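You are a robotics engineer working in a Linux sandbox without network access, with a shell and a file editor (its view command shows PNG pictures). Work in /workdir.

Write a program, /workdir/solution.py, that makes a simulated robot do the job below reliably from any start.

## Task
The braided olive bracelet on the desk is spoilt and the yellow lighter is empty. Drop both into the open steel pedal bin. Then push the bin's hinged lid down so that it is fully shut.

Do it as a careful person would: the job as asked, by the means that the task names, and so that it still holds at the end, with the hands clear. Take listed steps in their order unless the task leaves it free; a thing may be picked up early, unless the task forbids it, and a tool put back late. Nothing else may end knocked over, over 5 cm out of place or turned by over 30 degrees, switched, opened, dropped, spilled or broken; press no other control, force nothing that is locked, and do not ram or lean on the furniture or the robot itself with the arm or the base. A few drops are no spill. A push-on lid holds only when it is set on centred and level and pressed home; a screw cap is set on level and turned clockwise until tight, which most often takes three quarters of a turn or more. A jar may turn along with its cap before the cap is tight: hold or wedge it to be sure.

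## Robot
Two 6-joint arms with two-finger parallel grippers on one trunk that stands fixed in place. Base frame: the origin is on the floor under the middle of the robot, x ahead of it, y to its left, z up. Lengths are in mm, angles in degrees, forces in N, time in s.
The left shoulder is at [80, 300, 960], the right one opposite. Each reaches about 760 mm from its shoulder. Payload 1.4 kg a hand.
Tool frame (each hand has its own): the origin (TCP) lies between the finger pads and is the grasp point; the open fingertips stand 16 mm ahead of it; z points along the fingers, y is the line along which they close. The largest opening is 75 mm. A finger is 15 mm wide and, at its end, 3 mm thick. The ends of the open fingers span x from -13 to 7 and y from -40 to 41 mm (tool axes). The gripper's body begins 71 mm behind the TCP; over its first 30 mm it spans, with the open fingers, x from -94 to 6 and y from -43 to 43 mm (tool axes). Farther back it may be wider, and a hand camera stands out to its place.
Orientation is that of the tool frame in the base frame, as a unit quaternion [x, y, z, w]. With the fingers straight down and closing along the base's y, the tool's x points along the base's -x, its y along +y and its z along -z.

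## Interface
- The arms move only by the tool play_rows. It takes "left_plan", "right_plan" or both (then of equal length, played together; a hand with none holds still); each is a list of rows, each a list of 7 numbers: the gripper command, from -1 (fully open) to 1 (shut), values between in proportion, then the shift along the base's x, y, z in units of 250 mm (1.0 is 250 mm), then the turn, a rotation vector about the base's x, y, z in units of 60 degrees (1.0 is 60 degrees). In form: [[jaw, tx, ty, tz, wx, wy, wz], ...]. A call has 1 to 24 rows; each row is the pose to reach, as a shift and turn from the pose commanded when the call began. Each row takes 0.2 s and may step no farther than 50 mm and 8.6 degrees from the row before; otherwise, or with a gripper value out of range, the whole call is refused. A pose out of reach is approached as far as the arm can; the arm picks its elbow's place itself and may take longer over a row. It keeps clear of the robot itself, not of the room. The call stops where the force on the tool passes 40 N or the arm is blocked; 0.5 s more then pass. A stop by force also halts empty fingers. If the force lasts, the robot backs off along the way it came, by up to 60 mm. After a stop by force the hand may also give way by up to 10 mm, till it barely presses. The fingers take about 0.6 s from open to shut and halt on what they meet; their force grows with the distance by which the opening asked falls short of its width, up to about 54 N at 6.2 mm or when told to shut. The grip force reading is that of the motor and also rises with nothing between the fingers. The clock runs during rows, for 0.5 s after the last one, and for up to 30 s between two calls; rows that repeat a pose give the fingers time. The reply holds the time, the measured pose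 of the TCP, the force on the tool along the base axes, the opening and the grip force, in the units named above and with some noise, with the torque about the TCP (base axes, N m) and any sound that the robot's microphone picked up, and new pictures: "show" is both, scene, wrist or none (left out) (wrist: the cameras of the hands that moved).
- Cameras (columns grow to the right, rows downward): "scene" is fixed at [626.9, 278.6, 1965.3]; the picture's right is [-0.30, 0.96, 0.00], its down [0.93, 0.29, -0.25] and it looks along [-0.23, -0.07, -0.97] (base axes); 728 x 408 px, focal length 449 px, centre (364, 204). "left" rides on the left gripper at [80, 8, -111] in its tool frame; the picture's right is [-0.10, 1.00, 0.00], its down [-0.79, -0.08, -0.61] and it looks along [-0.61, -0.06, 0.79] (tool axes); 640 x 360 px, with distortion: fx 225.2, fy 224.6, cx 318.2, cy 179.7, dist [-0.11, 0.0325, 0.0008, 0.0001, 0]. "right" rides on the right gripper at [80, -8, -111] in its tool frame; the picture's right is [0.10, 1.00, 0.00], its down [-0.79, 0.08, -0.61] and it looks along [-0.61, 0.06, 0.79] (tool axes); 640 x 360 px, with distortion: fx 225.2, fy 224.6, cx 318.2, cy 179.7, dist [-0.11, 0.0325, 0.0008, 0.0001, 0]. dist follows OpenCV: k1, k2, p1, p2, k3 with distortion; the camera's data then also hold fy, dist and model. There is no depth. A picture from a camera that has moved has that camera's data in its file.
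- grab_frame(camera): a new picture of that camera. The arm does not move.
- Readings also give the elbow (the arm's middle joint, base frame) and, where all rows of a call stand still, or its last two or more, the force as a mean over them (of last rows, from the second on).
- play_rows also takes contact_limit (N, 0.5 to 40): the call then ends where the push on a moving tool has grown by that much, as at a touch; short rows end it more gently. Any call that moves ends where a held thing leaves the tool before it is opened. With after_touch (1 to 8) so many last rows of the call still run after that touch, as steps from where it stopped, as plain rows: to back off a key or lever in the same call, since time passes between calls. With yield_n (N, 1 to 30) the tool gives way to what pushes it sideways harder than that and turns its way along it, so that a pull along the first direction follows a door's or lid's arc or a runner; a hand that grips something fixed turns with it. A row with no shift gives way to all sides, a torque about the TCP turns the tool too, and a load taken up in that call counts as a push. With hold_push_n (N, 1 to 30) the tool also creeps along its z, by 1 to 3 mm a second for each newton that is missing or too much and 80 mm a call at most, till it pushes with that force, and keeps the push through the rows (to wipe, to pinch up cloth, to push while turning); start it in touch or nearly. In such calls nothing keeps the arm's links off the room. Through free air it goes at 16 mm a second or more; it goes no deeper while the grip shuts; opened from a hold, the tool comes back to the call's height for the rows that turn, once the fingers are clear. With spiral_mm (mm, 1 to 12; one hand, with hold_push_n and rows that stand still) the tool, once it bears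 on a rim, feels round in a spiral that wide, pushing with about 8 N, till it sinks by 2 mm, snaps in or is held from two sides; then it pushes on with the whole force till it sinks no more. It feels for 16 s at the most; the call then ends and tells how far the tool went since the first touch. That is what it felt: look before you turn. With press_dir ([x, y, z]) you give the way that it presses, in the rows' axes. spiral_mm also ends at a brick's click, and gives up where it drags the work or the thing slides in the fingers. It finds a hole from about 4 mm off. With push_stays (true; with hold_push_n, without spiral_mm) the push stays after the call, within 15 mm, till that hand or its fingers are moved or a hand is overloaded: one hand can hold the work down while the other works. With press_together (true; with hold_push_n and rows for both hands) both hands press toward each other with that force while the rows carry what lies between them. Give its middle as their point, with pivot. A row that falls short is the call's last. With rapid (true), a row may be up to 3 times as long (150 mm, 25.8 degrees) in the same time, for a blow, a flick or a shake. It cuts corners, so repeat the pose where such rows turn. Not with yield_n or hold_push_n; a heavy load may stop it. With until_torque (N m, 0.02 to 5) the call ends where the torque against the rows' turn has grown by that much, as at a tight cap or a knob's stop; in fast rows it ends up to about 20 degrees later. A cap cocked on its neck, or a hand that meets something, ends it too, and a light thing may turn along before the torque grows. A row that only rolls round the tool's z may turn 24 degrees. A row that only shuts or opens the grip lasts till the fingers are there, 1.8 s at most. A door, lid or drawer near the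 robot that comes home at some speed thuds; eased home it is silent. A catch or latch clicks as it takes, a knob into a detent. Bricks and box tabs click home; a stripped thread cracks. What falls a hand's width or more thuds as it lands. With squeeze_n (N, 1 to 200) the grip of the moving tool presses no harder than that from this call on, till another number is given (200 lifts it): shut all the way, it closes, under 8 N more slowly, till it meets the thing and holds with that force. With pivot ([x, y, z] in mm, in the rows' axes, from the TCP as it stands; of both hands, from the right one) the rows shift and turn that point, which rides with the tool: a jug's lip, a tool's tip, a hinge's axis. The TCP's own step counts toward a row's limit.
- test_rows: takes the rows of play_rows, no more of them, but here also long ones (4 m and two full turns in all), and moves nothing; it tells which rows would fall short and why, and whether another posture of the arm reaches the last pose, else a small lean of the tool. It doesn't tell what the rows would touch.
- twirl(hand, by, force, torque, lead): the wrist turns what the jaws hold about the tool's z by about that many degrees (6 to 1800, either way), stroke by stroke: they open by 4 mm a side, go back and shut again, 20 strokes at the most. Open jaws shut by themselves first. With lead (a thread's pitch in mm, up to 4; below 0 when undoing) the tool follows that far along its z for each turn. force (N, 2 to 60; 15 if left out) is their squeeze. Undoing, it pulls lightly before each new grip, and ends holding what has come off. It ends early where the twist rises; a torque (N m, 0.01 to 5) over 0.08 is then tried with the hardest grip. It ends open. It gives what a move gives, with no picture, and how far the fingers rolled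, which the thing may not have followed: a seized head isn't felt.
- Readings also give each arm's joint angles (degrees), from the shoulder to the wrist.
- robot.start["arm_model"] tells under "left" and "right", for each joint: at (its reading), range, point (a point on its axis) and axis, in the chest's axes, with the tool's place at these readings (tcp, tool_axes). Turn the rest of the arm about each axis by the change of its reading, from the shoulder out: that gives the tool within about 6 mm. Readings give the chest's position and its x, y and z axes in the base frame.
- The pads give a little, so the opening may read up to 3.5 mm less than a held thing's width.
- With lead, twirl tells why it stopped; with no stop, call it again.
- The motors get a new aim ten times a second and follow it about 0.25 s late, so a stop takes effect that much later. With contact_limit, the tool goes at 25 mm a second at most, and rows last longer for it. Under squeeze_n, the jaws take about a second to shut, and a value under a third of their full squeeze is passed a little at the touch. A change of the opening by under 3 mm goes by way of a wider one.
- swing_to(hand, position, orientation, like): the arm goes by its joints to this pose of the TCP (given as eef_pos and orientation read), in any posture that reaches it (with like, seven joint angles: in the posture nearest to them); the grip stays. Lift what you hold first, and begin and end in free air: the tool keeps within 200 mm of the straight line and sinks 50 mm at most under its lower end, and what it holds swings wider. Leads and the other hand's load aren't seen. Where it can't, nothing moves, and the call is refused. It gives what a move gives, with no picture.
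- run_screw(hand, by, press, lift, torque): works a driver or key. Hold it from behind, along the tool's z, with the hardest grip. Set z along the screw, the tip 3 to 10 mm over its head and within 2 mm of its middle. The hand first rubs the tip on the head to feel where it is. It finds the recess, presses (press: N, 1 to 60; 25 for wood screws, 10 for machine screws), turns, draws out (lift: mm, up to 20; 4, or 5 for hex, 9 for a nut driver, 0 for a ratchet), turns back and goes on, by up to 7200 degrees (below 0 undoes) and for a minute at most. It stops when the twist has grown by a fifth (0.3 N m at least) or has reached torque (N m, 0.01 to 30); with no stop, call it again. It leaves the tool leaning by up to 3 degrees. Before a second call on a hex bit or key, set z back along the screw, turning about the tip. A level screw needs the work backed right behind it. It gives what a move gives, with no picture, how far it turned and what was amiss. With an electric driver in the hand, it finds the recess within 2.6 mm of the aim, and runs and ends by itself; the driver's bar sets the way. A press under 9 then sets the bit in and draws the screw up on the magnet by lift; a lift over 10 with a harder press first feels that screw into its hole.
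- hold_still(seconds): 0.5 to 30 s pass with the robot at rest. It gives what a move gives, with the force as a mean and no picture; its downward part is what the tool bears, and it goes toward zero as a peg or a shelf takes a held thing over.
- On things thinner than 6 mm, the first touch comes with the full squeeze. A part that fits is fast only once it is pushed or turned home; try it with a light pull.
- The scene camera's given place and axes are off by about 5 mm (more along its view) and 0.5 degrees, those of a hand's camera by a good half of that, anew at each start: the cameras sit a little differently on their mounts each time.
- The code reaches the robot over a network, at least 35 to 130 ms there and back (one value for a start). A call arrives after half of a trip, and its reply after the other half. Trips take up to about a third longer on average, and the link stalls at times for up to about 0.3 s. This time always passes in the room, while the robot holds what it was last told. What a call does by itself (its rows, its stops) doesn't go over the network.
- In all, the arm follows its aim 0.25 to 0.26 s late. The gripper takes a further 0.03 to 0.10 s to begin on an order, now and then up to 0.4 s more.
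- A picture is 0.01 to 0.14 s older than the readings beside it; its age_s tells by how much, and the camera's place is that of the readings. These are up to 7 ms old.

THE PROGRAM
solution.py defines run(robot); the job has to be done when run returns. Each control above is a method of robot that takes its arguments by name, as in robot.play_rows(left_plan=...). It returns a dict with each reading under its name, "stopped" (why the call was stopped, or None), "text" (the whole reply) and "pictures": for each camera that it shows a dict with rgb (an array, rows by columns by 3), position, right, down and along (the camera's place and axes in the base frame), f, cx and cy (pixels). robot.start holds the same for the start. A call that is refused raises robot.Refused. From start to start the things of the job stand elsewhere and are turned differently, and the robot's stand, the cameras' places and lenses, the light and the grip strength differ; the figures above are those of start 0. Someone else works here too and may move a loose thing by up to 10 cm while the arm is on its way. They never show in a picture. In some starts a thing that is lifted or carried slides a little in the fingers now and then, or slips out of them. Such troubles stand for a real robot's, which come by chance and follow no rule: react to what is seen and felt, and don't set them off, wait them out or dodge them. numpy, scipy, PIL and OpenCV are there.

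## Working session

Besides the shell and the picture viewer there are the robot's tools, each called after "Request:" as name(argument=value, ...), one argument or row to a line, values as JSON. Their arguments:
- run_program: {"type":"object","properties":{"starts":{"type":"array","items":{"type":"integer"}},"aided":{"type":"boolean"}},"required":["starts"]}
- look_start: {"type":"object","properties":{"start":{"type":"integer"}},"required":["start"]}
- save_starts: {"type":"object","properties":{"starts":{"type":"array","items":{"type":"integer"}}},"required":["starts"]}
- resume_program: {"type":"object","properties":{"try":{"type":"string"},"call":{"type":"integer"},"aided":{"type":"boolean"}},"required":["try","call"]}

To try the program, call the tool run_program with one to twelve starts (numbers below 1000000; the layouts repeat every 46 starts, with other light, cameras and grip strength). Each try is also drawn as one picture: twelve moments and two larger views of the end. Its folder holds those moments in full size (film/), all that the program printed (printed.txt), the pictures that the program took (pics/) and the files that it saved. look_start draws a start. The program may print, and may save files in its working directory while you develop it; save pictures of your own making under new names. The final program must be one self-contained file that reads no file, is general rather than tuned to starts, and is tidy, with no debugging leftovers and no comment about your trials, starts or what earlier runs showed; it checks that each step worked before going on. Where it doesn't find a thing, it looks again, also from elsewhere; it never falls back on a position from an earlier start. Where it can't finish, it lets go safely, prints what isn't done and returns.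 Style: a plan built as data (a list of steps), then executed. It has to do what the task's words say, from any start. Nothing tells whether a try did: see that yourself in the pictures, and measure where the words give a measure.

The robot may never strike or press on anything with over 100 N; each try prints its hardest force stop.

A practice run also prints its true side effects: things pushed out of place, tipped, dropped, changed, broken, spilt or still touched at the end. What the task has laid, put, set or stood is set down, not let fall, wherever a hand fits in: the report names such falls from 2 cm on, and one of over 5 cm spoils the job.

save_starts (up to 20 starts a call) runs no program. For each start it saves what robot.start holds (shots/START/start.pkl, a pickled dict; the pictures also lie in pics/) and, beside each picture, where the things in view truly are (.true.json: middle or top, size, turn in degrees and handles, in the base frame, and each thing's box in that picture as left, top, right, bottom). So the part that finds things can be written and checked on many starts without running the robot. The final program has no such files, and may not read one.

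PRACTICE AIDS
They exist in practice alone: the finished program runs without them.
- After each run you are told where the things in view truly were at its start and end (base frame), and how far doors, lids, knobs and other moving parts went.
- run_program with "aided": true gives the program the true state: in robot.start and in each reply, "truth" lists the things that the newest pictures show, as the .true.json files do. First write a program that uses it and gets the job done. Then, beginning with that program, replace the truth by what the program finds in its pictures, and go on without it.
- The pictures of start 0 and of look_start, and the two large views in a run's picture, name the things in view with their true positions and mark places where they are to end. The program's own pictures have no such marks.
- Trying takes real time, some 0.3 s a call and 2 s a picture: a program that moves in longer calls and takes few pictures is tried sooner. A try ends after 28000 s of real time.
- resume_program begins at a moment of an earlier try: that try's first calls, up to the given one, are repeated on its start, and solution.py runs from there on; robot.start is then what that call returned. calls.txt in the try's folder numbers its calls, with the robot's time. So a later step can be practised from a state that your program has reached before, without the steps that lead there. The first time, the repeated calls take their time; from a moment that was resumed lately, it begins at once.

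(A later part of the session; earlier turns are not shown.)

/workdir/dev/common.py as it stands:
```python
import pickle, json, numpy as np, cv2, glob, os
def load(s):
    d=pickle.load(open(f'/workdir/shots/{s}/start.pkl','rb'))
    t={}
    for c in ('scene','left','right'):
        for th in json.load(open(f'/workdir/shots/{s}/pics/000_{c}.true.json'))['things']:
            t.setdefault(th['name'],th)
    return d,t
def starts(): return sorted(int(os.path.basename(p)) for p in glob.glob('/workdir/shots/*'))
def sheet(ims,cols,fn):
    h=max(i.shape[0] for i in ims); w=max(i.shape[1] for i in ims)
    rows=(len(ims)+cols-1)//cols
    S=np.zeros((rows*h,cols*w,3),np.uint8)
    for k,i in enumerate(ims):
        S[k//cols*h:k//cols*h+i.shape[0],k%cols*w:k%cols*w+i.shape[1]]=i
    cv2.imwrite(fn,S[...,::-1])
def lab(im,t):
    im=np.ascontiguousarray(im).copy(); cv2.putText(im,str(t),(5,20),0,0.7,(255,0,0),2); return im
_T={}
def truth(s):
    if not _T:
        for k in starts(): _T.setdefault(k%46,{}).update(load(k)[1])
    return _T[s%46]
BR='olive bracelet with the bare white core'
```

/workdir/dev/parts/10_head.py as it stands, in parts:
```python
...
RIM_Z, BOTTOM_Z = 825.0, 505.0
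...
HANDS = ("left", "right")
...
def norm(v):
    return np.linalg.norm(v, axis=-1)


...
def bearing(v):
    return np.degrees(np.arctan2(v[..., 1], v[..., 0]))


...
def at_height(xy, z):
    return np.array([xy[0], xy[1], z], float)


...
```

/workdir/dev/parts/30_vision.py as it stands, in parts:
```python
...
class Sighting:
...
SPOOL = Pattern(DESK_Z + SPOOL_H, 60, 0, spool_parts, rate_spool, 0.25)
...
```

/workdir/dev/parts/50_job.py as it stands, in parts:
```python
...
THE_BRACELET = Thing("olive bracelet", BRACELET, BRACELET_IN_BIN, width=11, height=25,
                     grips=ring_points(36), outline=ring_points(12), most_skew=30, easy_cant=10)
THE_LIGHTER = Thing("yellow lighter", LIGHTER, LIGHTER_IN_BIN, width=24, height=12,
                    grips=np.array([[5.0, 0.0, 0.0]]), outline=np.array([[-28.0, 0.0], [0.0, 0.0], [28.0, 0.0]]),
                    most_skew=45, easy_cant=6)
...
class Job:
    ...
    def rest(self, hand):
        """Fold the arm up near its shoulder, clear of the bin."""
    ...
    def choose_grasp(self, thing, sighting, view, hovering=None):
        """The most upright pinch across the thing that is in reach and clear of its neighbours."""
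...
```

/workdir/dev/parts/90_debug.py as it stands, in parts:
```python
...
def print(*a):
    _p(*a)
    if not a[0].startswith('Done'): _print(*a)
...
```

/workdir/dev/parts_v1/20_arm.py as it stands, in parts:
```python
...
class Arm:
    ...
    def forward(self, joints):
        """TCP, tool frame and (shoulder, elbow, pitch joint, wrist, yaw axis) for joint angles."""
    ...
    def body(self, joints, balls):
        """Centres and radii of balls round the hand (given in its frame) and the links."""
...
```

View /workdir/view/ag.png

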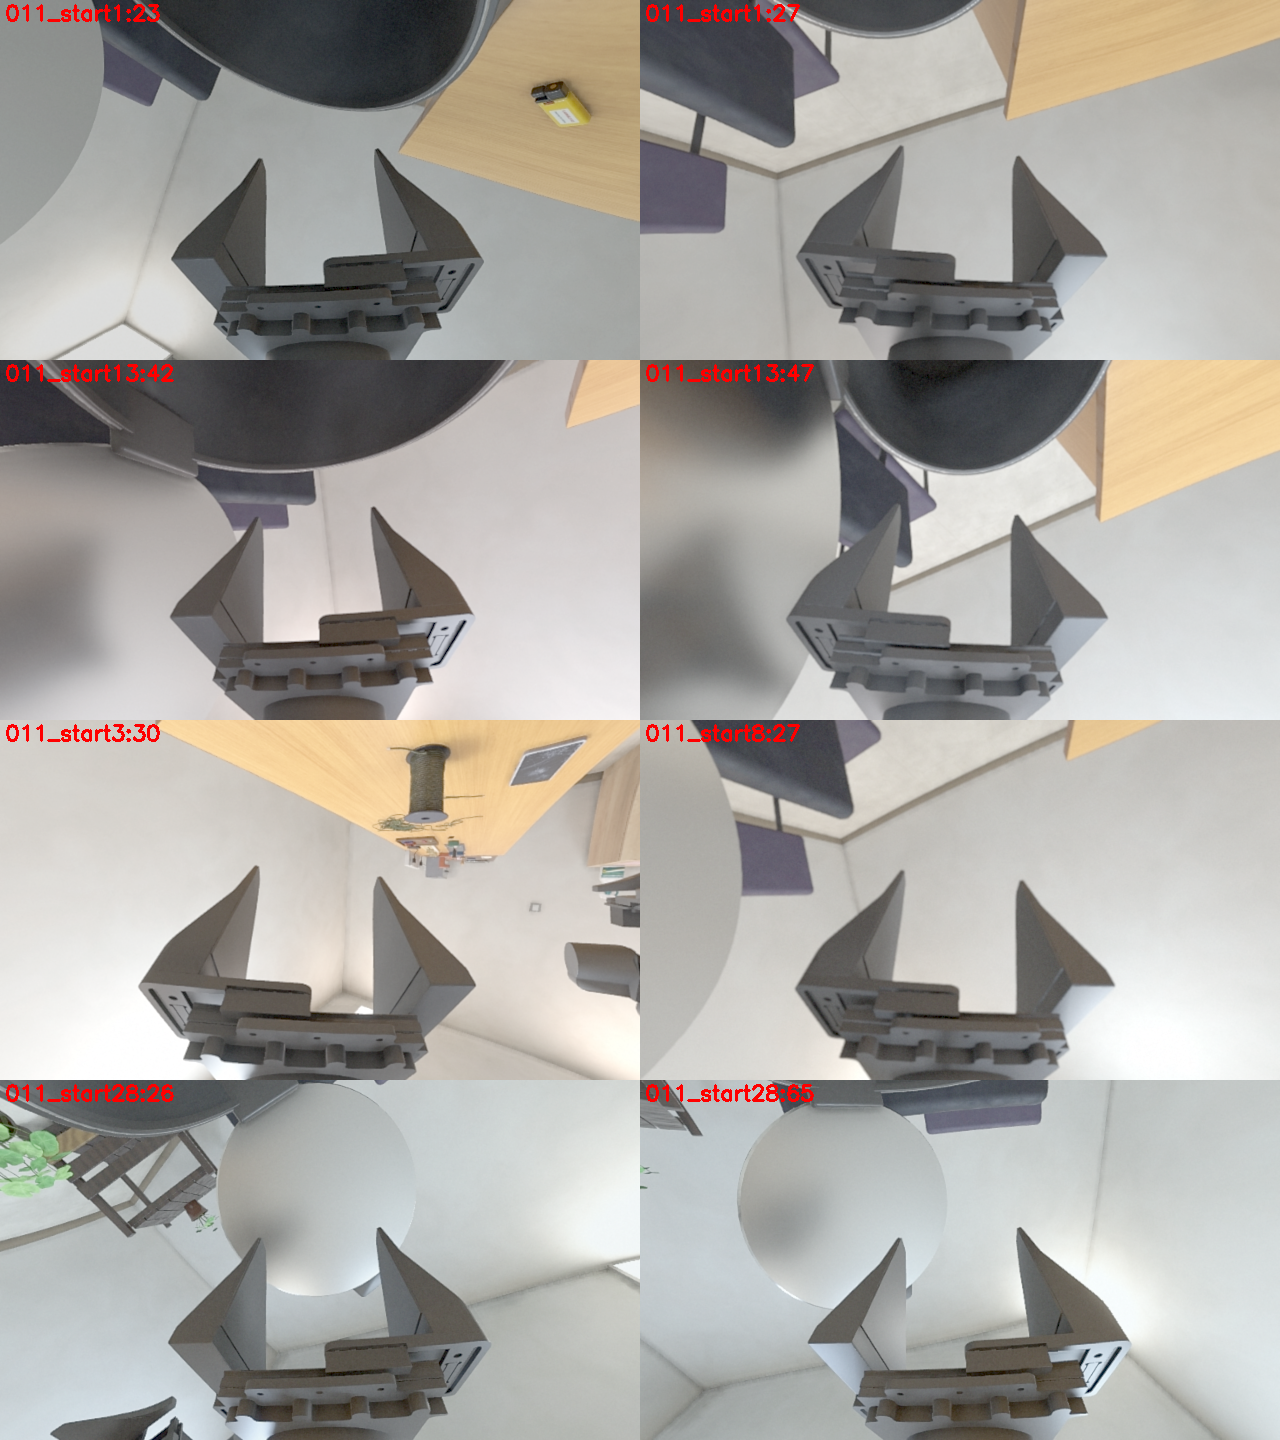

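View /workdir/runs/011_start23/film.png

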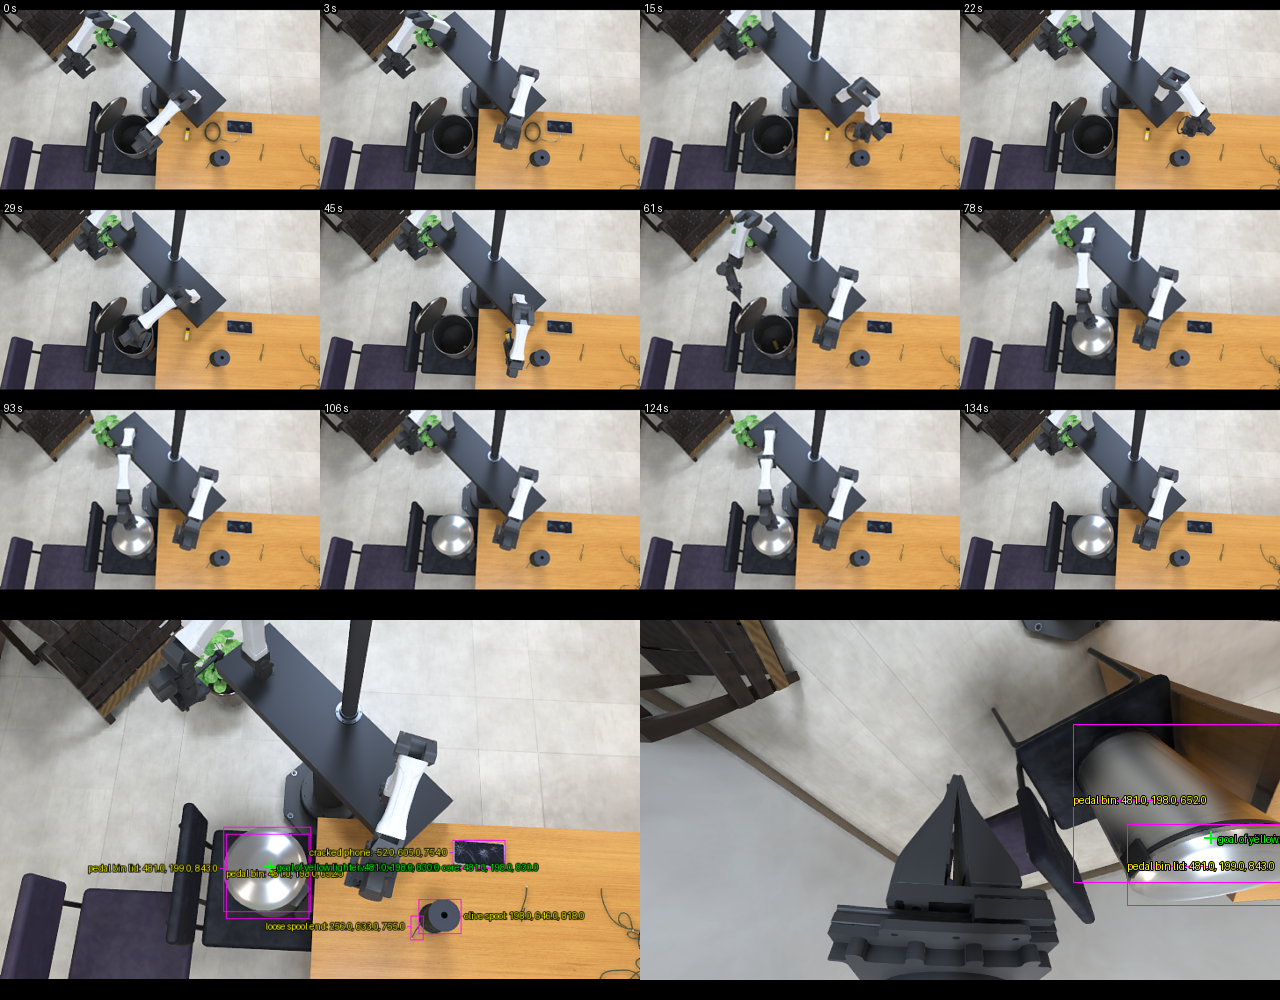

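```bash
cd /workdir/dev; cat > off.py <<'E'
import sys,time
from common import *
exec(''.join(open(f).read() for f in sorted(glob.glob('/workdir/dev/parts/[1-5]*.py'))))
class R: pass
def ctr(t): return np.array(t['centre'],float)
def mkjob(s,rest=True):
    d,_=load(s); T=truth(s); r=R(); r.start=d; j=Job(r); w=j.world
    w.bin=at_height(ctr(T['pedal bin']),RIM_Z); w.hinge_azimuth=float(bearing(ctr(T['pedal bin lid'])-w.bin))
    w.spool=at_height(ctr(T['olive spool']),SPOOL.z) if 'olive spool' in T else None
    j.body.reading=dict(d)
    if rest:
        def travel(hand,goal,step=0):
            p,f,_=j.body.arms[hand].forward(goal); j.body.reading[hand+'_eef_pos']=p; j.body.reading[hand+'_orientation']=Rotation.from_matrix(f).as_quat()
        j.body.travel=travel
        for h in HANDS: j.rest(h)
    return j,d,T
class NoView:
    def clutter(s,p,r): return np.zeros(len(p))
E
cat > o1.py <<'E'
from off import *
rng=np.random.default_rng(1); bad=n=0
j,d,T=mkjob(1); j.world.spool=np.array([2000,0,886.]); j.world.bin=np.array([2000,900,825.])
for thing in (THE_LIGHTER,THE_BRACELET):
  for yaw in (0,30,60,90):
    out=[]
    for r in range(560,761,20):
        try: g=j.choose_grasp(thing,Sighting(np.array([80.+r,300,757]),yaw,1),NoView()); out.append('%d:l%d/s%d/c%d'%(r,np.degrees(np.arcsin(-g.frame[2,0])),g.skew,np.degrees(np.arcsin(g.frame[2,1]))))
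        except Trouble: break
    print(thing.name,yaw,*out)
rs=[]
for s in range(46):
    T=truth(s)
    rs.append([min(norm(ctr(T[k])[:2]-[80,300]),norm(ctr(T[k])[:2]-[80,-300])) if k in T else 0 for k in ('yellow lighter',BR)])
print(np.sort(np.round(rs),0).T)
E
python3 o1.py
```

```text
yellow lighter 0 560:l27/s0/c0 580:l33/s0/c0 600:l36/s0/c0 620:l39/s0/c0 640:l41/s-10/c6
yellow lighter 30 560:l30/s0/c0 580:l33/s-5/c0 600:l35/s-10/c-2 620:l38/s-15/c-3 640:l41/s-15/c-6
yellow lighter 60 560:l33/s-15/c0 580:l35/s-15/c-2 600:l38/s-25/c-2 620:l41/s-30/c-2 640:l41/s-35/c-8
yellow lighter 90 560:l35/s-30/c-2 580:l35/s-35/c-6 600:l38/s-45/c-5 620:l41/s-45/c-8 640:l40/s-45/c-14
olive bracelet 0 560:l24/s0/c0 580:l24/s0/c0 600:l29/s0/c0 620:l35/s0/c0 640:l35/s15/c5 660:l41/s0/c5 680:l41/s15/c10 700:l40/s30/c14
olive bracelet 30 560:l24/s0/c0 580:l24/s0/c0 600:l30/s0/c0 620:l36/s0/c0 640:l35/s15/c5 660:l41/s0/c5 680:l41/s15/c10 700:l40/s30/c14
olive bracelet 60 560:l24/s0/c0 580:l23/s0/c5 600:l29/s0/c4 620:l36/s0/c0 640:l35/s15/c5 660:l41/s15/c5 680:l40/s15/c14
olive bracelet 90 560:l24/s0/c0 580:l30/s0/c0 600:l36/s0/c0 620:l35/s0/c5 640:l35/s15/c10 660:l41/s15/c10 680:l40/s30/c14
[[173. 185. 286. 291. 310. 328. 351. 353. 353. 355. 359. 364. 365. 372.
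  375. 386. 386. 400. 440. 443. 450. 451. 453. 454. 458. 466. 469. 474.
  484. 495. 498. 503. 504. 506. 514. 516. 517. 559. 587. 590. 596. 597.
  602. 622. 625. 628.]
 [169. 202. 213. 222. 222. 246. 270. 287. 310. 355. 378. 383. 384. 385.
  393. 395. 396. 397. 409. 425. 425. 425. 425. 466. 466. 466. 466. 466.
  466. 466. 466. 474. 474. 480. 490. 503. 523. 523. 526. 527. 537. 557.
  575. 598. 618. 623.]]
```

```bash
cd /workdir/dev; ls; wc -l parts/*; cat build.sh; cat parts/10_head.py parts/20_arm.py
```

```text
build.sh
cam.py
common.py
e1.py
e2.py
e3.py
kin.py
mot.py
o1.py
off.py
parts
parts_v1
show.py
summ.py
v1.py
v2.py
v2.txt
v2a.txt
v2b.txt
v2s.sh
v3.py
v4.py
v5.py
v6.py
vt.py
  100 parts/10_head.py
   91 parts/20_arm.py
  278 parts/30_vision.py
  250 parts/40_plan.py
  514 parts/50_job.py
   52 parts/90_debug.py
 1285 total
cd /workdir/dev; if [ "$1" = final ]; then cat parts/[1-5]*.py > ../solution.py; else cat parts/*.py > ../solution.py; fi; python3 -c "import ast;ast.parse(open('/workdir/solution.py').read())"
"""Drop the olive bracelet and the yellow lighter into the pedal bin, then shut its lid.

Lengths are in mm, angles in degrees, places in the robot's base frame.
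"""
from contextlib import suppress
from dataclasses import dataclass
from typing import Callable

import cv2
import numpy as np
from scipy import fft
from scipy.spatial.transform import Rotation

# Sizes of the furniture and of the things on it.
DESK_Z = 750.0
RIM_Z, BOTTOM_Z = 825.0, 505.0
BIN_R, MOUTH_R = 125.0, 105.0
HINGE_Z = 829.0
LID_OPEN = 94.0
LID_THICK = 38.0
LID_PROFILE = ((0, 125), (10, 125), (21, 80), (27, 20))
TAB_MIDDLE, TAB_HALF = np.array([265.0, 0.0, 5.0]), np.array([20.0, 40.0, 8.0])
SPOOL_R, SPOOL_H = 45.0, 136.0
RING_AXES = np.array([55.0, 45.0])

# Sizes of the robot.
HANDS = ("left", "right")
FULL_GAP = 75.0
EMPTY_GAP = 2.0
TIP = 16.0
CAMERA = np.array([80.0, 0.0, -111.0])
CAMERA_AXES = np.array([[0.0, 1.0, 0.0], [-0.79, 0.0, -0.61], [-0.61, 0.0, 0.79]])
CHEST_MIDDLE, CHEST_HALF = np.array([42.0, 0.0, 870.0]), np.array([118.0, 420.0, 24.0])

UP = np.array([0.0, 0.0, 1.0])


class Trouble(Exception):
    """A step cannot go on as it was planned."""


class NotThere(Trouble):
    """A sighting has turned out wrong."""


# ---------------------------------------------------------------- geometry

def norm(v):
    return np.linalg.norm(v, axis=-1)


def dot(a, b):
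    return (a * b).sum(-1)


def unit(v):
    return v / np.maximum(norm(v), 1e-9)[..., None]


def heading(azimuth):
    a = np.radians(azimuth)
    return np.stack([np.cos(a), np.sin(a), np.zeros_like(a)], -1)


def bearing(v):
    return np.degrees(np.arctan2(v[..., 1], v[..., 0]))


def wrap(angle, period=360.0):
    return (angle + period / 2) % period - period / 2


def at_height(xy, z):
    return np.array([xy[0], xy[1], z], float)


def circle(radius, count=12):
    return radius * heading(np.linspace(0, 360, count, endpoint=False))


def grid(*axes):
    """All combinations of the given values, as one flat array for each axis."""
    return [a.ravel().astype(float) for a in np.meshgrid(*axes, indexing="ij")]


def tool_frame(azimuth, lean, cant=0.0):
    """Fingers down, leant towards the azimuth and canted sideways; the camera is behind."""
    angles = np.stack(np.broadcast_arrays(azimuth, cant, 180.0 - np.asarray(lean)), -1)
    return Rotation.from_euler("ZXY", angles, degrees=True).as_matrix()


def turn_between(frame_a, frame_b):
    return Rotation.from_matrix(frame_b @ np.swapaxes(frame_a, -1, -2)).as_rotvec(degrees=True)


def box_distance(outside):
    """Signed distance to a box or cylinder from the distances beyond its faces."""
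    return norm(np.maximum(outside, 0)) + np.minimum(outside.max(-1), 0)


# ---------------------------------------------------------------- the arm

def hand_balls(gap):
    """Balls (x, y, z, radius) in the tool frame that enclose the hand; fingertips first."""
    balls = []
    for x, y, z, radius in ((-3, 2, 9, 7), (-6, 5, -8, 11), (-12, 10, -28, 16), (-18, 14, -55, 22)):
        balls += [(x, side * (gap / 2 + y), z, radius) for side in (-1, 1)]
    balls += [(x, y, -88, 22) for x in (-78, -44, -10) for y in (-28, 0, 28)]
    balls += [(-44, 0, -125, 36), (-44, 0, -166, 42)]
    balls += [(20, 0, -128, 14), (50, 0, -128, 14), (90, 0, -122, 24)]
    return np.array(balls, float)


class Arm:
    """Kinematics of one arm. Its joints here: swing, shoulder, elbow, pitch, yaw, roll."""

    def __init__(self, start, hand):
        model = start["arm_model"][hand]
        chest = np.array(start["chest position"])
        point, axis = np.array(model["point"]) + chest, np.array(model["axis"])
        wrist = point[5] + axis[5] * dot(point[4] - point[5], axis[5])
        forearm = point[4] - point[3]
        self.base = at_height(point[0], point[1, 2])
        self.shoulder_offset = norm(point[1] - self.base)
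        self.upper, self.fore = norm(point[3] - point[1]), norm(forearm)
        self.wrist_length = norm(wrist - point[4])
        self.tcp = np.array(model["tool_axes"]) @ (np.array(model["tcp"]) + chest - wrist)
        bend = model["at"][1] + model["at"][3] - np.degrees(np.arctan2(norm(forearm[:2]), forearm[2]))
        ranges = np.array(model["range"])[[0, 1, 3, 4, 5, 6]]
        ranges += np.array([0, 0, -bend, bend, -90, 0])[:, None]
        self.low, self.high = ranges[:, 0] + 4, ranges[:, 1] - 4
        self.low[0], self.high[0] = -135, 135
        self.low[2] = 16  # the elbow stays bent
        self.low[4], self.high[4] = -70, 70

    def forward(self, joints):
        """TCP, tool frame and (shoulder, elbow, pitch joint, wrist, yaw axis) for joint angles."""
        swing, shoulder, elbow, pitch, yaw, roll = np.radians(np.moveaxis(joints, -1, 0))[..., None]
        out = np.concatenate([np.cos(swing), np.sin(swing), 0 * swing], -1)
        side = np.cross(UP, out)

        def link(angle):
            return np.sin(angle) * out + np.cos(angle) * UP

        along = link(shoulder + elbow + pitch)
        inward = np.cross(side, along)
        z = np.cos(yaw) * along + np.sin(yaw) * side
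        x = np.cos(roll) * inward + np.sin(roll) * np.cross(z, inward)
        frame = np.stack([x, np.cross(z, x), z], -1)
        at_shoulder = self.base + self.shoulder_offset * out
        at_elbow = at_shoulder + self.upper * link(shoulder)
        at_pitch = at_elbow + self.fore * link(shoulder + elbow)
        at_wrist = at_pitch + self.wrist_length * along
        return at_wrist + frame @ self.tcp, frame, (at_shoulder, at_elbow, at_pitch, at_wrist, -inward)

    def inverse(self, place, frame):
        """Joint angles for tool poses; the elbow comes out straight where they are too far."""
        wrist = place - frame @ self.tcp - self.base
        swing = bearing(wrist)
        out = heading(swing)
        side = np.cross(UP, out)
        x, z = frame[..., 0], frame[..., 2]
        along = unit(z - dot(z, side)[..., None] * side)
        inward = np.cross(side, along)
        span = wrist - self.wrist_length * along - self.shoulder_offset * out
        cosine = (dot(span, span) - self.upper ** 2 - self.fore ** 2) / (2 * self.upper * self.fore)
        elbow = np.arccos(np.clip(cosine, -1, 1))
        shoulder = np.arctan2(dot(span, out), span[..., 2]) - np.arctan2(
            self.fore * np.sin(elbow), self.upper + self.fore * np.cos(elbow))
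        pitch = np.arctan2(dot(along, out), along[..., 2]) - shoulder - elbow
        yaw = np.arcsin(np.clip(dot(z, side), -1, 1))
        roll = np.arctan2(dot(x, np.cross(z, inward)), dot(x, inward))
        joints = np.degrees(np.stack([np.radians(swing), shoulder, elbow, pitch, yaw, roll], -1))
        joints[..., 3] = wrap(joints[..., 3])
        return joints

    def slack(self, joints):
        """Degrees left to the nearest joint limit; below zero the pose is out of reach."""
        return np.minimum(joints - self.low, self.high - joints).min(-1)

    def body(self, joints, balls):
        """Centres and radii of balls round the hand (given in its frame) and the links."""
        place, frame, (shoulder, elbow, pitch, wrist, outward) = self.forward(joints)
        hand = place[..., None, :] + balls[:, :3] @ np.swapaxes(frame, -1, -2)
        links = [(wrist + 62 * outward, 42), ((wrist + pitch) / 2 + 40 * outward, 40), (pitch, 48), (elbow, 62)]
        links += [(elbow + part * (pitch - elbow), 44) for part in (0.2, 0.4, 0.6, 0.8)]
        links += [(shoulder + part * (elbow - shoulder), 42) for part in (0.35, 0.55, 0.75)]
        centres = np.concatenate([hand, np.stack([c for c, _ in links], -2)], -2)
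        return centres, np.concatenate([balls[:, 3], [r for _, r in links]])
```

```bash
cd /workdir/dev; cat parts/30_vision.py
```

```text
# ---------------------------------------------------------------- seeing

class View:
    """A picture as layers of colour measures, with what the robot hides of it left out."""

    def __init__(self, picture, hiders):
        self.picture = picture
        red, green, blue = np.moveaxis(picture["rgb"].astype(np.float32), -1, 0)
        total = red + green + blue + 30
        self.layers = np.dstack([total / 3, (2 * green - red - blue) / total,
                                 (red - blue) / total, (red - green) / total])
        self.free = np.ones(red.shape, np.float32)
        for points in hiders:
            self.hide(points)

    def hide(self, points, invert=False):
        """Leave out what lies within the outline of the points, or else all the rest."""
        pixels = self.project(points)
        pixels = pixels[np.abs(pixels).max(-1) < 5000]
        mask = np.zeros_like(self.free) if invert else self.free
        if len(pixels) > 2:
            cv2.fillConvexPoly(mask, cv2.convexHull(pixels.round().astype(np.int32)), float(invert))
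        if invert:
            self.free *= mask

    def project(self, points):
        cam = self.picture
        rays = points - cam["position"]
        depth = rays @ cam["along"]
        ahead = depth > 0.2 * norm(rays)
        depth = np.where(ahead, depth, 1e9)
        x, y = rays @ cam["right"] / depth, rays @ cam["down"] / depth
        k1, k2, p1, p2, k3 = cam.get("dist", np.zeros(5))
        r2 = x * x + y * y
        gain = 1 + r2 * (k1 + r2 * (k2 + r2 * k3))
        u = cam["cx"] + cam["f"] * (x * gain + 2 * p1 * x * y + p2 * (r2 + 2 * x * x))
        v = cam["cy"] + cam.get("fy", cam["f"]) * (y * gain + p1 * (r2 + 2 * y * y) + 2 * p2 * x * y)
        return np.where(ahead[..., None], np.stack([u, v], -1).clip(-9e3, 9e3), -9e3).astype(np.float32)

    def sample(self, points):
        """The layers at a table of points in space, and how far each is in view (0 to 1)."""
        pixels = self.project(points)
        return (cv2.remap(self.layers, pixels, None, cv2.INTER_LINEAR, borderMode=cv2.BORDER_REPLICATE),
                cv2.remap(self.free, pixels, None, cv2.INTER_LINEAR))

    def shows(self, points, radius):
        """Whether most of a level disc round each point is in view, and not from too flat an angle."""
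        steep = unit(self.picture["position"] - points)[:, 2] > 0.6
        return steep & (self.sample(points[:, None] + circle(radius))[1].mean(1) > 0.8)

    def clutter(self, points, radius):
        """The share of a disc round each point on the desk that is not bare desk."""
        disc = np.vstack([circle(radius, 8), circle(radius / 2, 4)])
        layers, free = self.sample(points[:, None] + disc)
        if not (free > 0.9).any():
            return np.zeros(len(points))
        light, yellow, warm, _ = np.moveaxis(layers - np.median(layers[free > 0.9], axis=0), -1, 0)
        other = (light < -0.55 * layers[..., 0]) | (yellow > 0.07) | (warm < -0.8 * layers[..., 2])
        return (other * free + 0.1 * (1 - free)).mean(1)


class Patch:
    """Mean colour measures of one part of a pattern, for every place of the pattern."""

    def __init__(self, spectrum, size, count, mask):
        kernel = fft.rfft2(mask.astype(np.float32) / np.float32(mask.sum()), size)
        sums = fft.irfft2(spectrum * kernel.conj(), size)[:, :count, :count]
        self.seen = sums[-1]
        light, self.yellow, self.warm, self.red = sums[:-1] / np.maximum(self.seen, 0.02)
        self.light = np.maximum(light, 1)


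def ramp(value, low, high):
    return np.clip((value - low) / (high - low), 0, 1)


@dataclass(frozen=True)
class Pattern:
    """How a thing looks from above: its parts in a level plane and how to rate their colours."""
    z: float
    radius: float
    period: float
    parts: Callable
    rate: Callable
    enough: float


@dataclass
class Sighting:
    place: np.ndarray
    yaw: float
    score: float


def lighter_parts(u, v):
    outside = np.maximum(np.abs(u) - 40, np.abs(v) - 12)
    around = (outside > 4) & (outside < 15)
    label = (np.abs(v) < 7.5) & (u > -12) & (u < 32)
    return ((outside < 0) & (u > -25) & ~label, label, (outside < 0) & (u < -26),
            around & (v > 0), around & (v < 0))


def rate_lighter(body, label, head, side_a, side_b):
    desk_light = np.maximum(side_a.light, side_b.light)
    yellower = body.yellow - np.maximum(side_a.yellow, side_b.yellow)
    less_red = np.maximum(side_a.red, side_b.red) - (body.red + label.red) / 2
    darker = 1 - head.light / np.minimum(body.light, desk_light)
    return (np.maximum(yellower, 0) / 0.1 * (0.3 + ramp(darker, 0, 0.8)) * ramp(darker, 0.1, 0.3)
            * ramp(less_red, -0.02, 0.01) * ramp(body.red, -0.08, -0.03) * ramp(body.warm, 0.06, 0.12)
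            * ramp(np.minimum(body.light, label.light) / desk_light, 0.5, 0.75)
            * ramp(np.maximum(side_a.warm, side_b.warm), 0.02, 0.06)
            * ramp(body.seen, 0.25, 0.45) * ramp(head.seen, 0.05, 0.15)
            * ramp(np.minimum(side_a.seen, side_b.seen), 0.1, 0.2))


def bracelet_parts(u, v):
    scale = np.hypot(u / RING_AXES[0], v / RING_AXES[1]) + 1e-6
    outside = np.hypot(u, v) * (1 - 1 / scale)
    band = np.abs(outside) < 5
    quarters = [band & (a * u >= 0) & (b * v >= 0) for a in (-1, 1) for b in (-1, 1)]
    return ((outside < -14) & (scale > 0.2), (outside > 14) & (outside < 26), *quarters)


def rate_bracelet(inside, outside, *quarters):
    seen = np.array([q.seen for q in quarters])
    dark = np.array([1 - q.light / np.minimum(inside.light, 1.15 * outside.light) for q in quarters])
    mean = (dark * seen).sum(0) / np.maximum(seen.sum(0), 0.1)
    weakest = np.where(seen > 0.25, dark, 1).min(0)
    olive = sum(q.yellow * q.seen for q in quarters) / np.maximum(seen.sum(0), 0.1)
    return (np.maximum(mean + weakest, 0) * ramp(weakest, 0.05, 0.25) * ramp(olive - inside.yellow, -0.04, -0.01)
            * ramp(inside.warm, 0.03, 0.08) * ramp(outside.warm, 0.02, 0.06)
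            * ramp(seen.mean(0), 0.35, 0.55) * ramp(inside.seen, 0.2, 0.35))


def rate_bracelet_in_bin(inside, outside, *quarters):
    seen = np.array([q.seen for q in quarters])
    olive = np.array([q.yellow - np.maximum(inside.yellow, outside.yellow) for q in quarters])
    return (np.maximum(np.minimum(olive, 0.05) * seen, -0.01).sum(0) / 0.1
            * ramp(-inside.light, -110, -80) * ramp(inside.seen, 0.1, 0.3))


def blob_parts(u, v):
    r = np.hypot(u, v)
    return r < 10, (r > 45) & (r < 60)


def rate_lighter_in_bin(blob, around):
    return (ramp(blob.warm - around.warm, 0.05, 0.25) * ramp(blob.yellow - around.yellow, 0.0, 0.04)
            * ramp(-around.light, -110, -80) * ramp(blob.seen, 0.5, 0.8))


def spool_parts(u, v):
    r = np.hypot(u, v)
    return r < 7, (r > 13) & (r < 28), (r > 33) & (r < SPOOL_R - 2), (r > SPOOL_R + 2) & (r < SPOOL_R + 12)


def rate_spool(hole, middle, edge, around):
    return (np.sqrt(ramp(around.warm - edge.warm, 0.06, 0.45)) * ramp(1 - hole.light / middle.light, 0.15, 0.8)
            * ramp(-np.maximum(middle.warm, edge.warm), -0.08, -0.02) * ramp(around.red, 0.0, 0.02)
            * ramp(np.minimum(middle.light / edge.light, edge.light / middle.light), 0.7, 0.9)
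            * ramp(hole.seen, 0.4, 0.7) * ramp(edge.seen, 0.35, 0.55))


def bin_parts(u, v):
    r, sector = np.hypot(u, v), np.floor(np.arctan2(v, u) / np.pi * 3 + 3) % 6
    rim, liner = np.abs(r - (BIN_R - 4)) < 3.5, (r > BIN_R - 24) & (r < BIN_R - 11)
    return (r < BIN_R - 20, *[part & (sector == k) for k in range(6) for part in (rim, liner)])


def rate_bin(inside, *sectors):
    rims, liners = sectors[::2], sectors[1::2]
    seen = np.array([np.minimum(rim.seen, liner.seen) for rim, liner in zip(rims, liners)])
    bright = np.array([1 - liner.light / rim.light for rim, liner in zip(rims, liners)])
    mean = (bright * seen).sum(0) / np.maximum(seen.sum(0), 0.1)
    weakest = np.where(seen > 0.3, bright, 1).min(0)
    return np.maximum(mean + weakest, 0) * ramp(seen.mean(0), 0.25, 0.45) * ramp(-inside.light, -130, -90)


LIGHTER = Pattern(DESK_Z + 7, 62, 360, lighter_parts, rate_lighter, 0.25)
BRACELET = Pattern(DESK_Z + 12, 88, 180, bracelet_parts, rate_bracelet, 0.45)
LIGHTER_IN_BIN = Pattern(BOTTOM_Z + 7, 60, 0, blob_parts, rate_lighter_in_bin, 0.3)
BRACELET_IN_BIN = Pattern(BOTTOM_Z + 10, 88, 180, bracelet_parts, rate_bracelet_in_bin, 0.4)
SPOOL = Pattern(DESK_Z + SPOOL_H, 60, 0, spool_parts, rate_spool, 0.25)
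OPEN_BIN = Pattern(RIM_Z, 128, 0, bin_parts, rate_bin, 0.4)


def best_match(view, pattern, centre, half, cell, yaws):
    """The best place and yaw of the pattern within half of the centre, on a grid of cells."""
    border, reach = int(np.ceil(pattern.radius / cell)), int(half / cell)
    steps = np.arange(-reach - border, reach + border + 1) * cell
    x, y = np.meshgrid(centre[0] + steps, centre[1] + steps, indexing="ij")
    points = np.dstack([x, y, np.full_like(x, pattern.z)])
    layers, free = view.sample(points)
    size = [fft.next_fast_len(len(steps), real=True)] * 2
    spectrum = fft.rfft2(np.stack([*np.moveaxis(layers, -1, 0) * free, free]), size)
    span = np.arange(-border, border + 1) * cell
    dx, dy = np.meshgrid(span, span, indexing="ij")
    best = Sighting(at_height(centre, pattern.z), 0.0, 0.0)
    for yaw in yaws:
        c, s, _ = heading(yaw)
        masks = pattern.parts(c * dx + s * dy, c * dy - s * dx)
        score = pattern.rate(*[Patch(spectrum, size, 2 * reach + 1, mask) for mask in masks])
        row, column = np.unravel_index(score.argmax(), score.shape)
        if score[row, column] > best.score:
            best = Sighting(points[row + border, column + border], float(yaw), float(score[row, column]))
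    return best


def search(view, pattern, centre, half, yaw=None):
    """Coarse, then fine match of a pattern, about a known yaw if given; None where it isn't shown."""
    turns = pattern.period > 0
    yaws = np.arange(0, pattern.period, 20.0) if yaw is None else yaw + np.arange(-80, 81, 20.0)
    rough = best_match(view, pattern, centre, half, 4.0, yaws if turns else [0.0])
    fine = best_match(view, pattern, rough.place, 7, 1.0, rough.yaw + np.arange(-15, 16, 3.0) if turns else [0.0])
    return fine if fine.score >= pattern.enough else None


def lid_frame(centre, hinge_azimuth, opening):
    """The hinge's middle, the way from it across the lid, and the lid's outward normal."""
    back = heading(hinge_azimuth)
    a = np.radians(opening)
    return (at_height(centre, HINGE_Z) + BIN_R * back,
            np.sin(a) * UP - np.cos(a) * back, np.cos(a) * UP + np.sin(a) * back)


def lid_top(radius):
    """How far the lid's outside stands off its underside, at a distance from its middle."""
    return LID_THICK - 15 * ramp(radius, 0, BIN_R) ** 2


def lid_outline(view, centre, hinge_azimuth):
    """Evenly spaced pixels round the open lid's silhouette, with their normals."""
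    hinge, across, outward = lid_frame(centre, hinge_azimuth, LID_OPEN)
    a = np.radians(np.arange(0, 360, 5.0))[:, None]
    spokes = np.cos(a) * across + np.sin(a) * np.cross(across, outward)
    shell = np.vstack([hinge + BIN_R * across + height * outward + radius * spokes for height, radius in LID_PROFILE])
    hull = cv2.convexHull(view.project(shell))[:, 0]
    hull = np.vstack([hull, hull[:1]])
    run = np.concatenate([[0], np.cumsum(norm(np.diff(hull, axis=0)))])
    marks = np.linspace(0, run[-1], 100, endpoint=False)
    pixels = np.stack([np.interp(marks, run, hull[:, k]) for k in (0, 1)], -1)
    return pixels, unit(np.roll(pixels, 1, 0) - np.roll(pixels, -1, 0))[:, ::-1] * [1, -1]


def rate_hinges(view, centre, hinge_azimuths):
    """For each hinge azimuth, how much of an edge the picture has round the open lid."""
    pixels, normals = np.float32([lid_outline(view, centre, a) for a in hinge_azimuths]).swapaxes(0, 1)
    light = cv2.GaussianBlur(np.log(view.layers[..., 0]), (0, 0), 0.8)
    slope = np.dstack([cv2.Sobel(light, -1, 1, 0), cv2.Sobel(light, -1, 0, 1)]) / 8
    edge = 0
    for shift in (-1.5, 0, 1.5):
        g = cv2.remap(slope, pixels + shift * normals, None, cv2.INTER_LINEAR)
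        edge = np.maximum(edge, dot(unit(g), normals) ** 8 * dot(g, g) / (dot(g, g) + 0.05 ** 2))
    free = cv2.remap(view.free, np.ascontiguousarray(pixels), None, cv2.INTER_LINEAR)
    bend = norm(np.roll(normals, 1, 1) - np.roll(normals, -1, 1))
    weight = 0.5 + 0.5 * bend / bend.mean(1, keepdims=True)
    length = norm(np.roll(pixels, 1, 1) - pixels).sum(1)
    return ((edge * free + 0.4 * (1 - free)) * weight).mean(1) * (length / length.max()) ** 0.75


def box_corners(low, high):
    return np.stack(grid(*zip(low, high)), -1)


def hidden_by_hand(place, frame, gap):
    """Convex point sets that cover the fingers and the gripper's body for the hand's camera."""
    parts = [box_corners((-94, -47, -105), (9, 47, -68))]
    for side in (-1, 1):
        finger = np.vstack([box_corners((-13, -3, 15), (7, 6, 19)), box_corners((-45, -3, -72), (12, 34, -52))])
        parts.append((finger + [0, gap / 2, 0]) * [1, side, 1])
    return [place + part @ frame.T for part in parts]


def hidden_by_balls(centres, radii):
    directions = unit(np.stack(grid((-1, 0, 1), (-1, 0, 1), (-1, 0, 1)), -1))
    return [centre + (radius + 8) * directions for centre, radius in zip(centres, radii)]
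```

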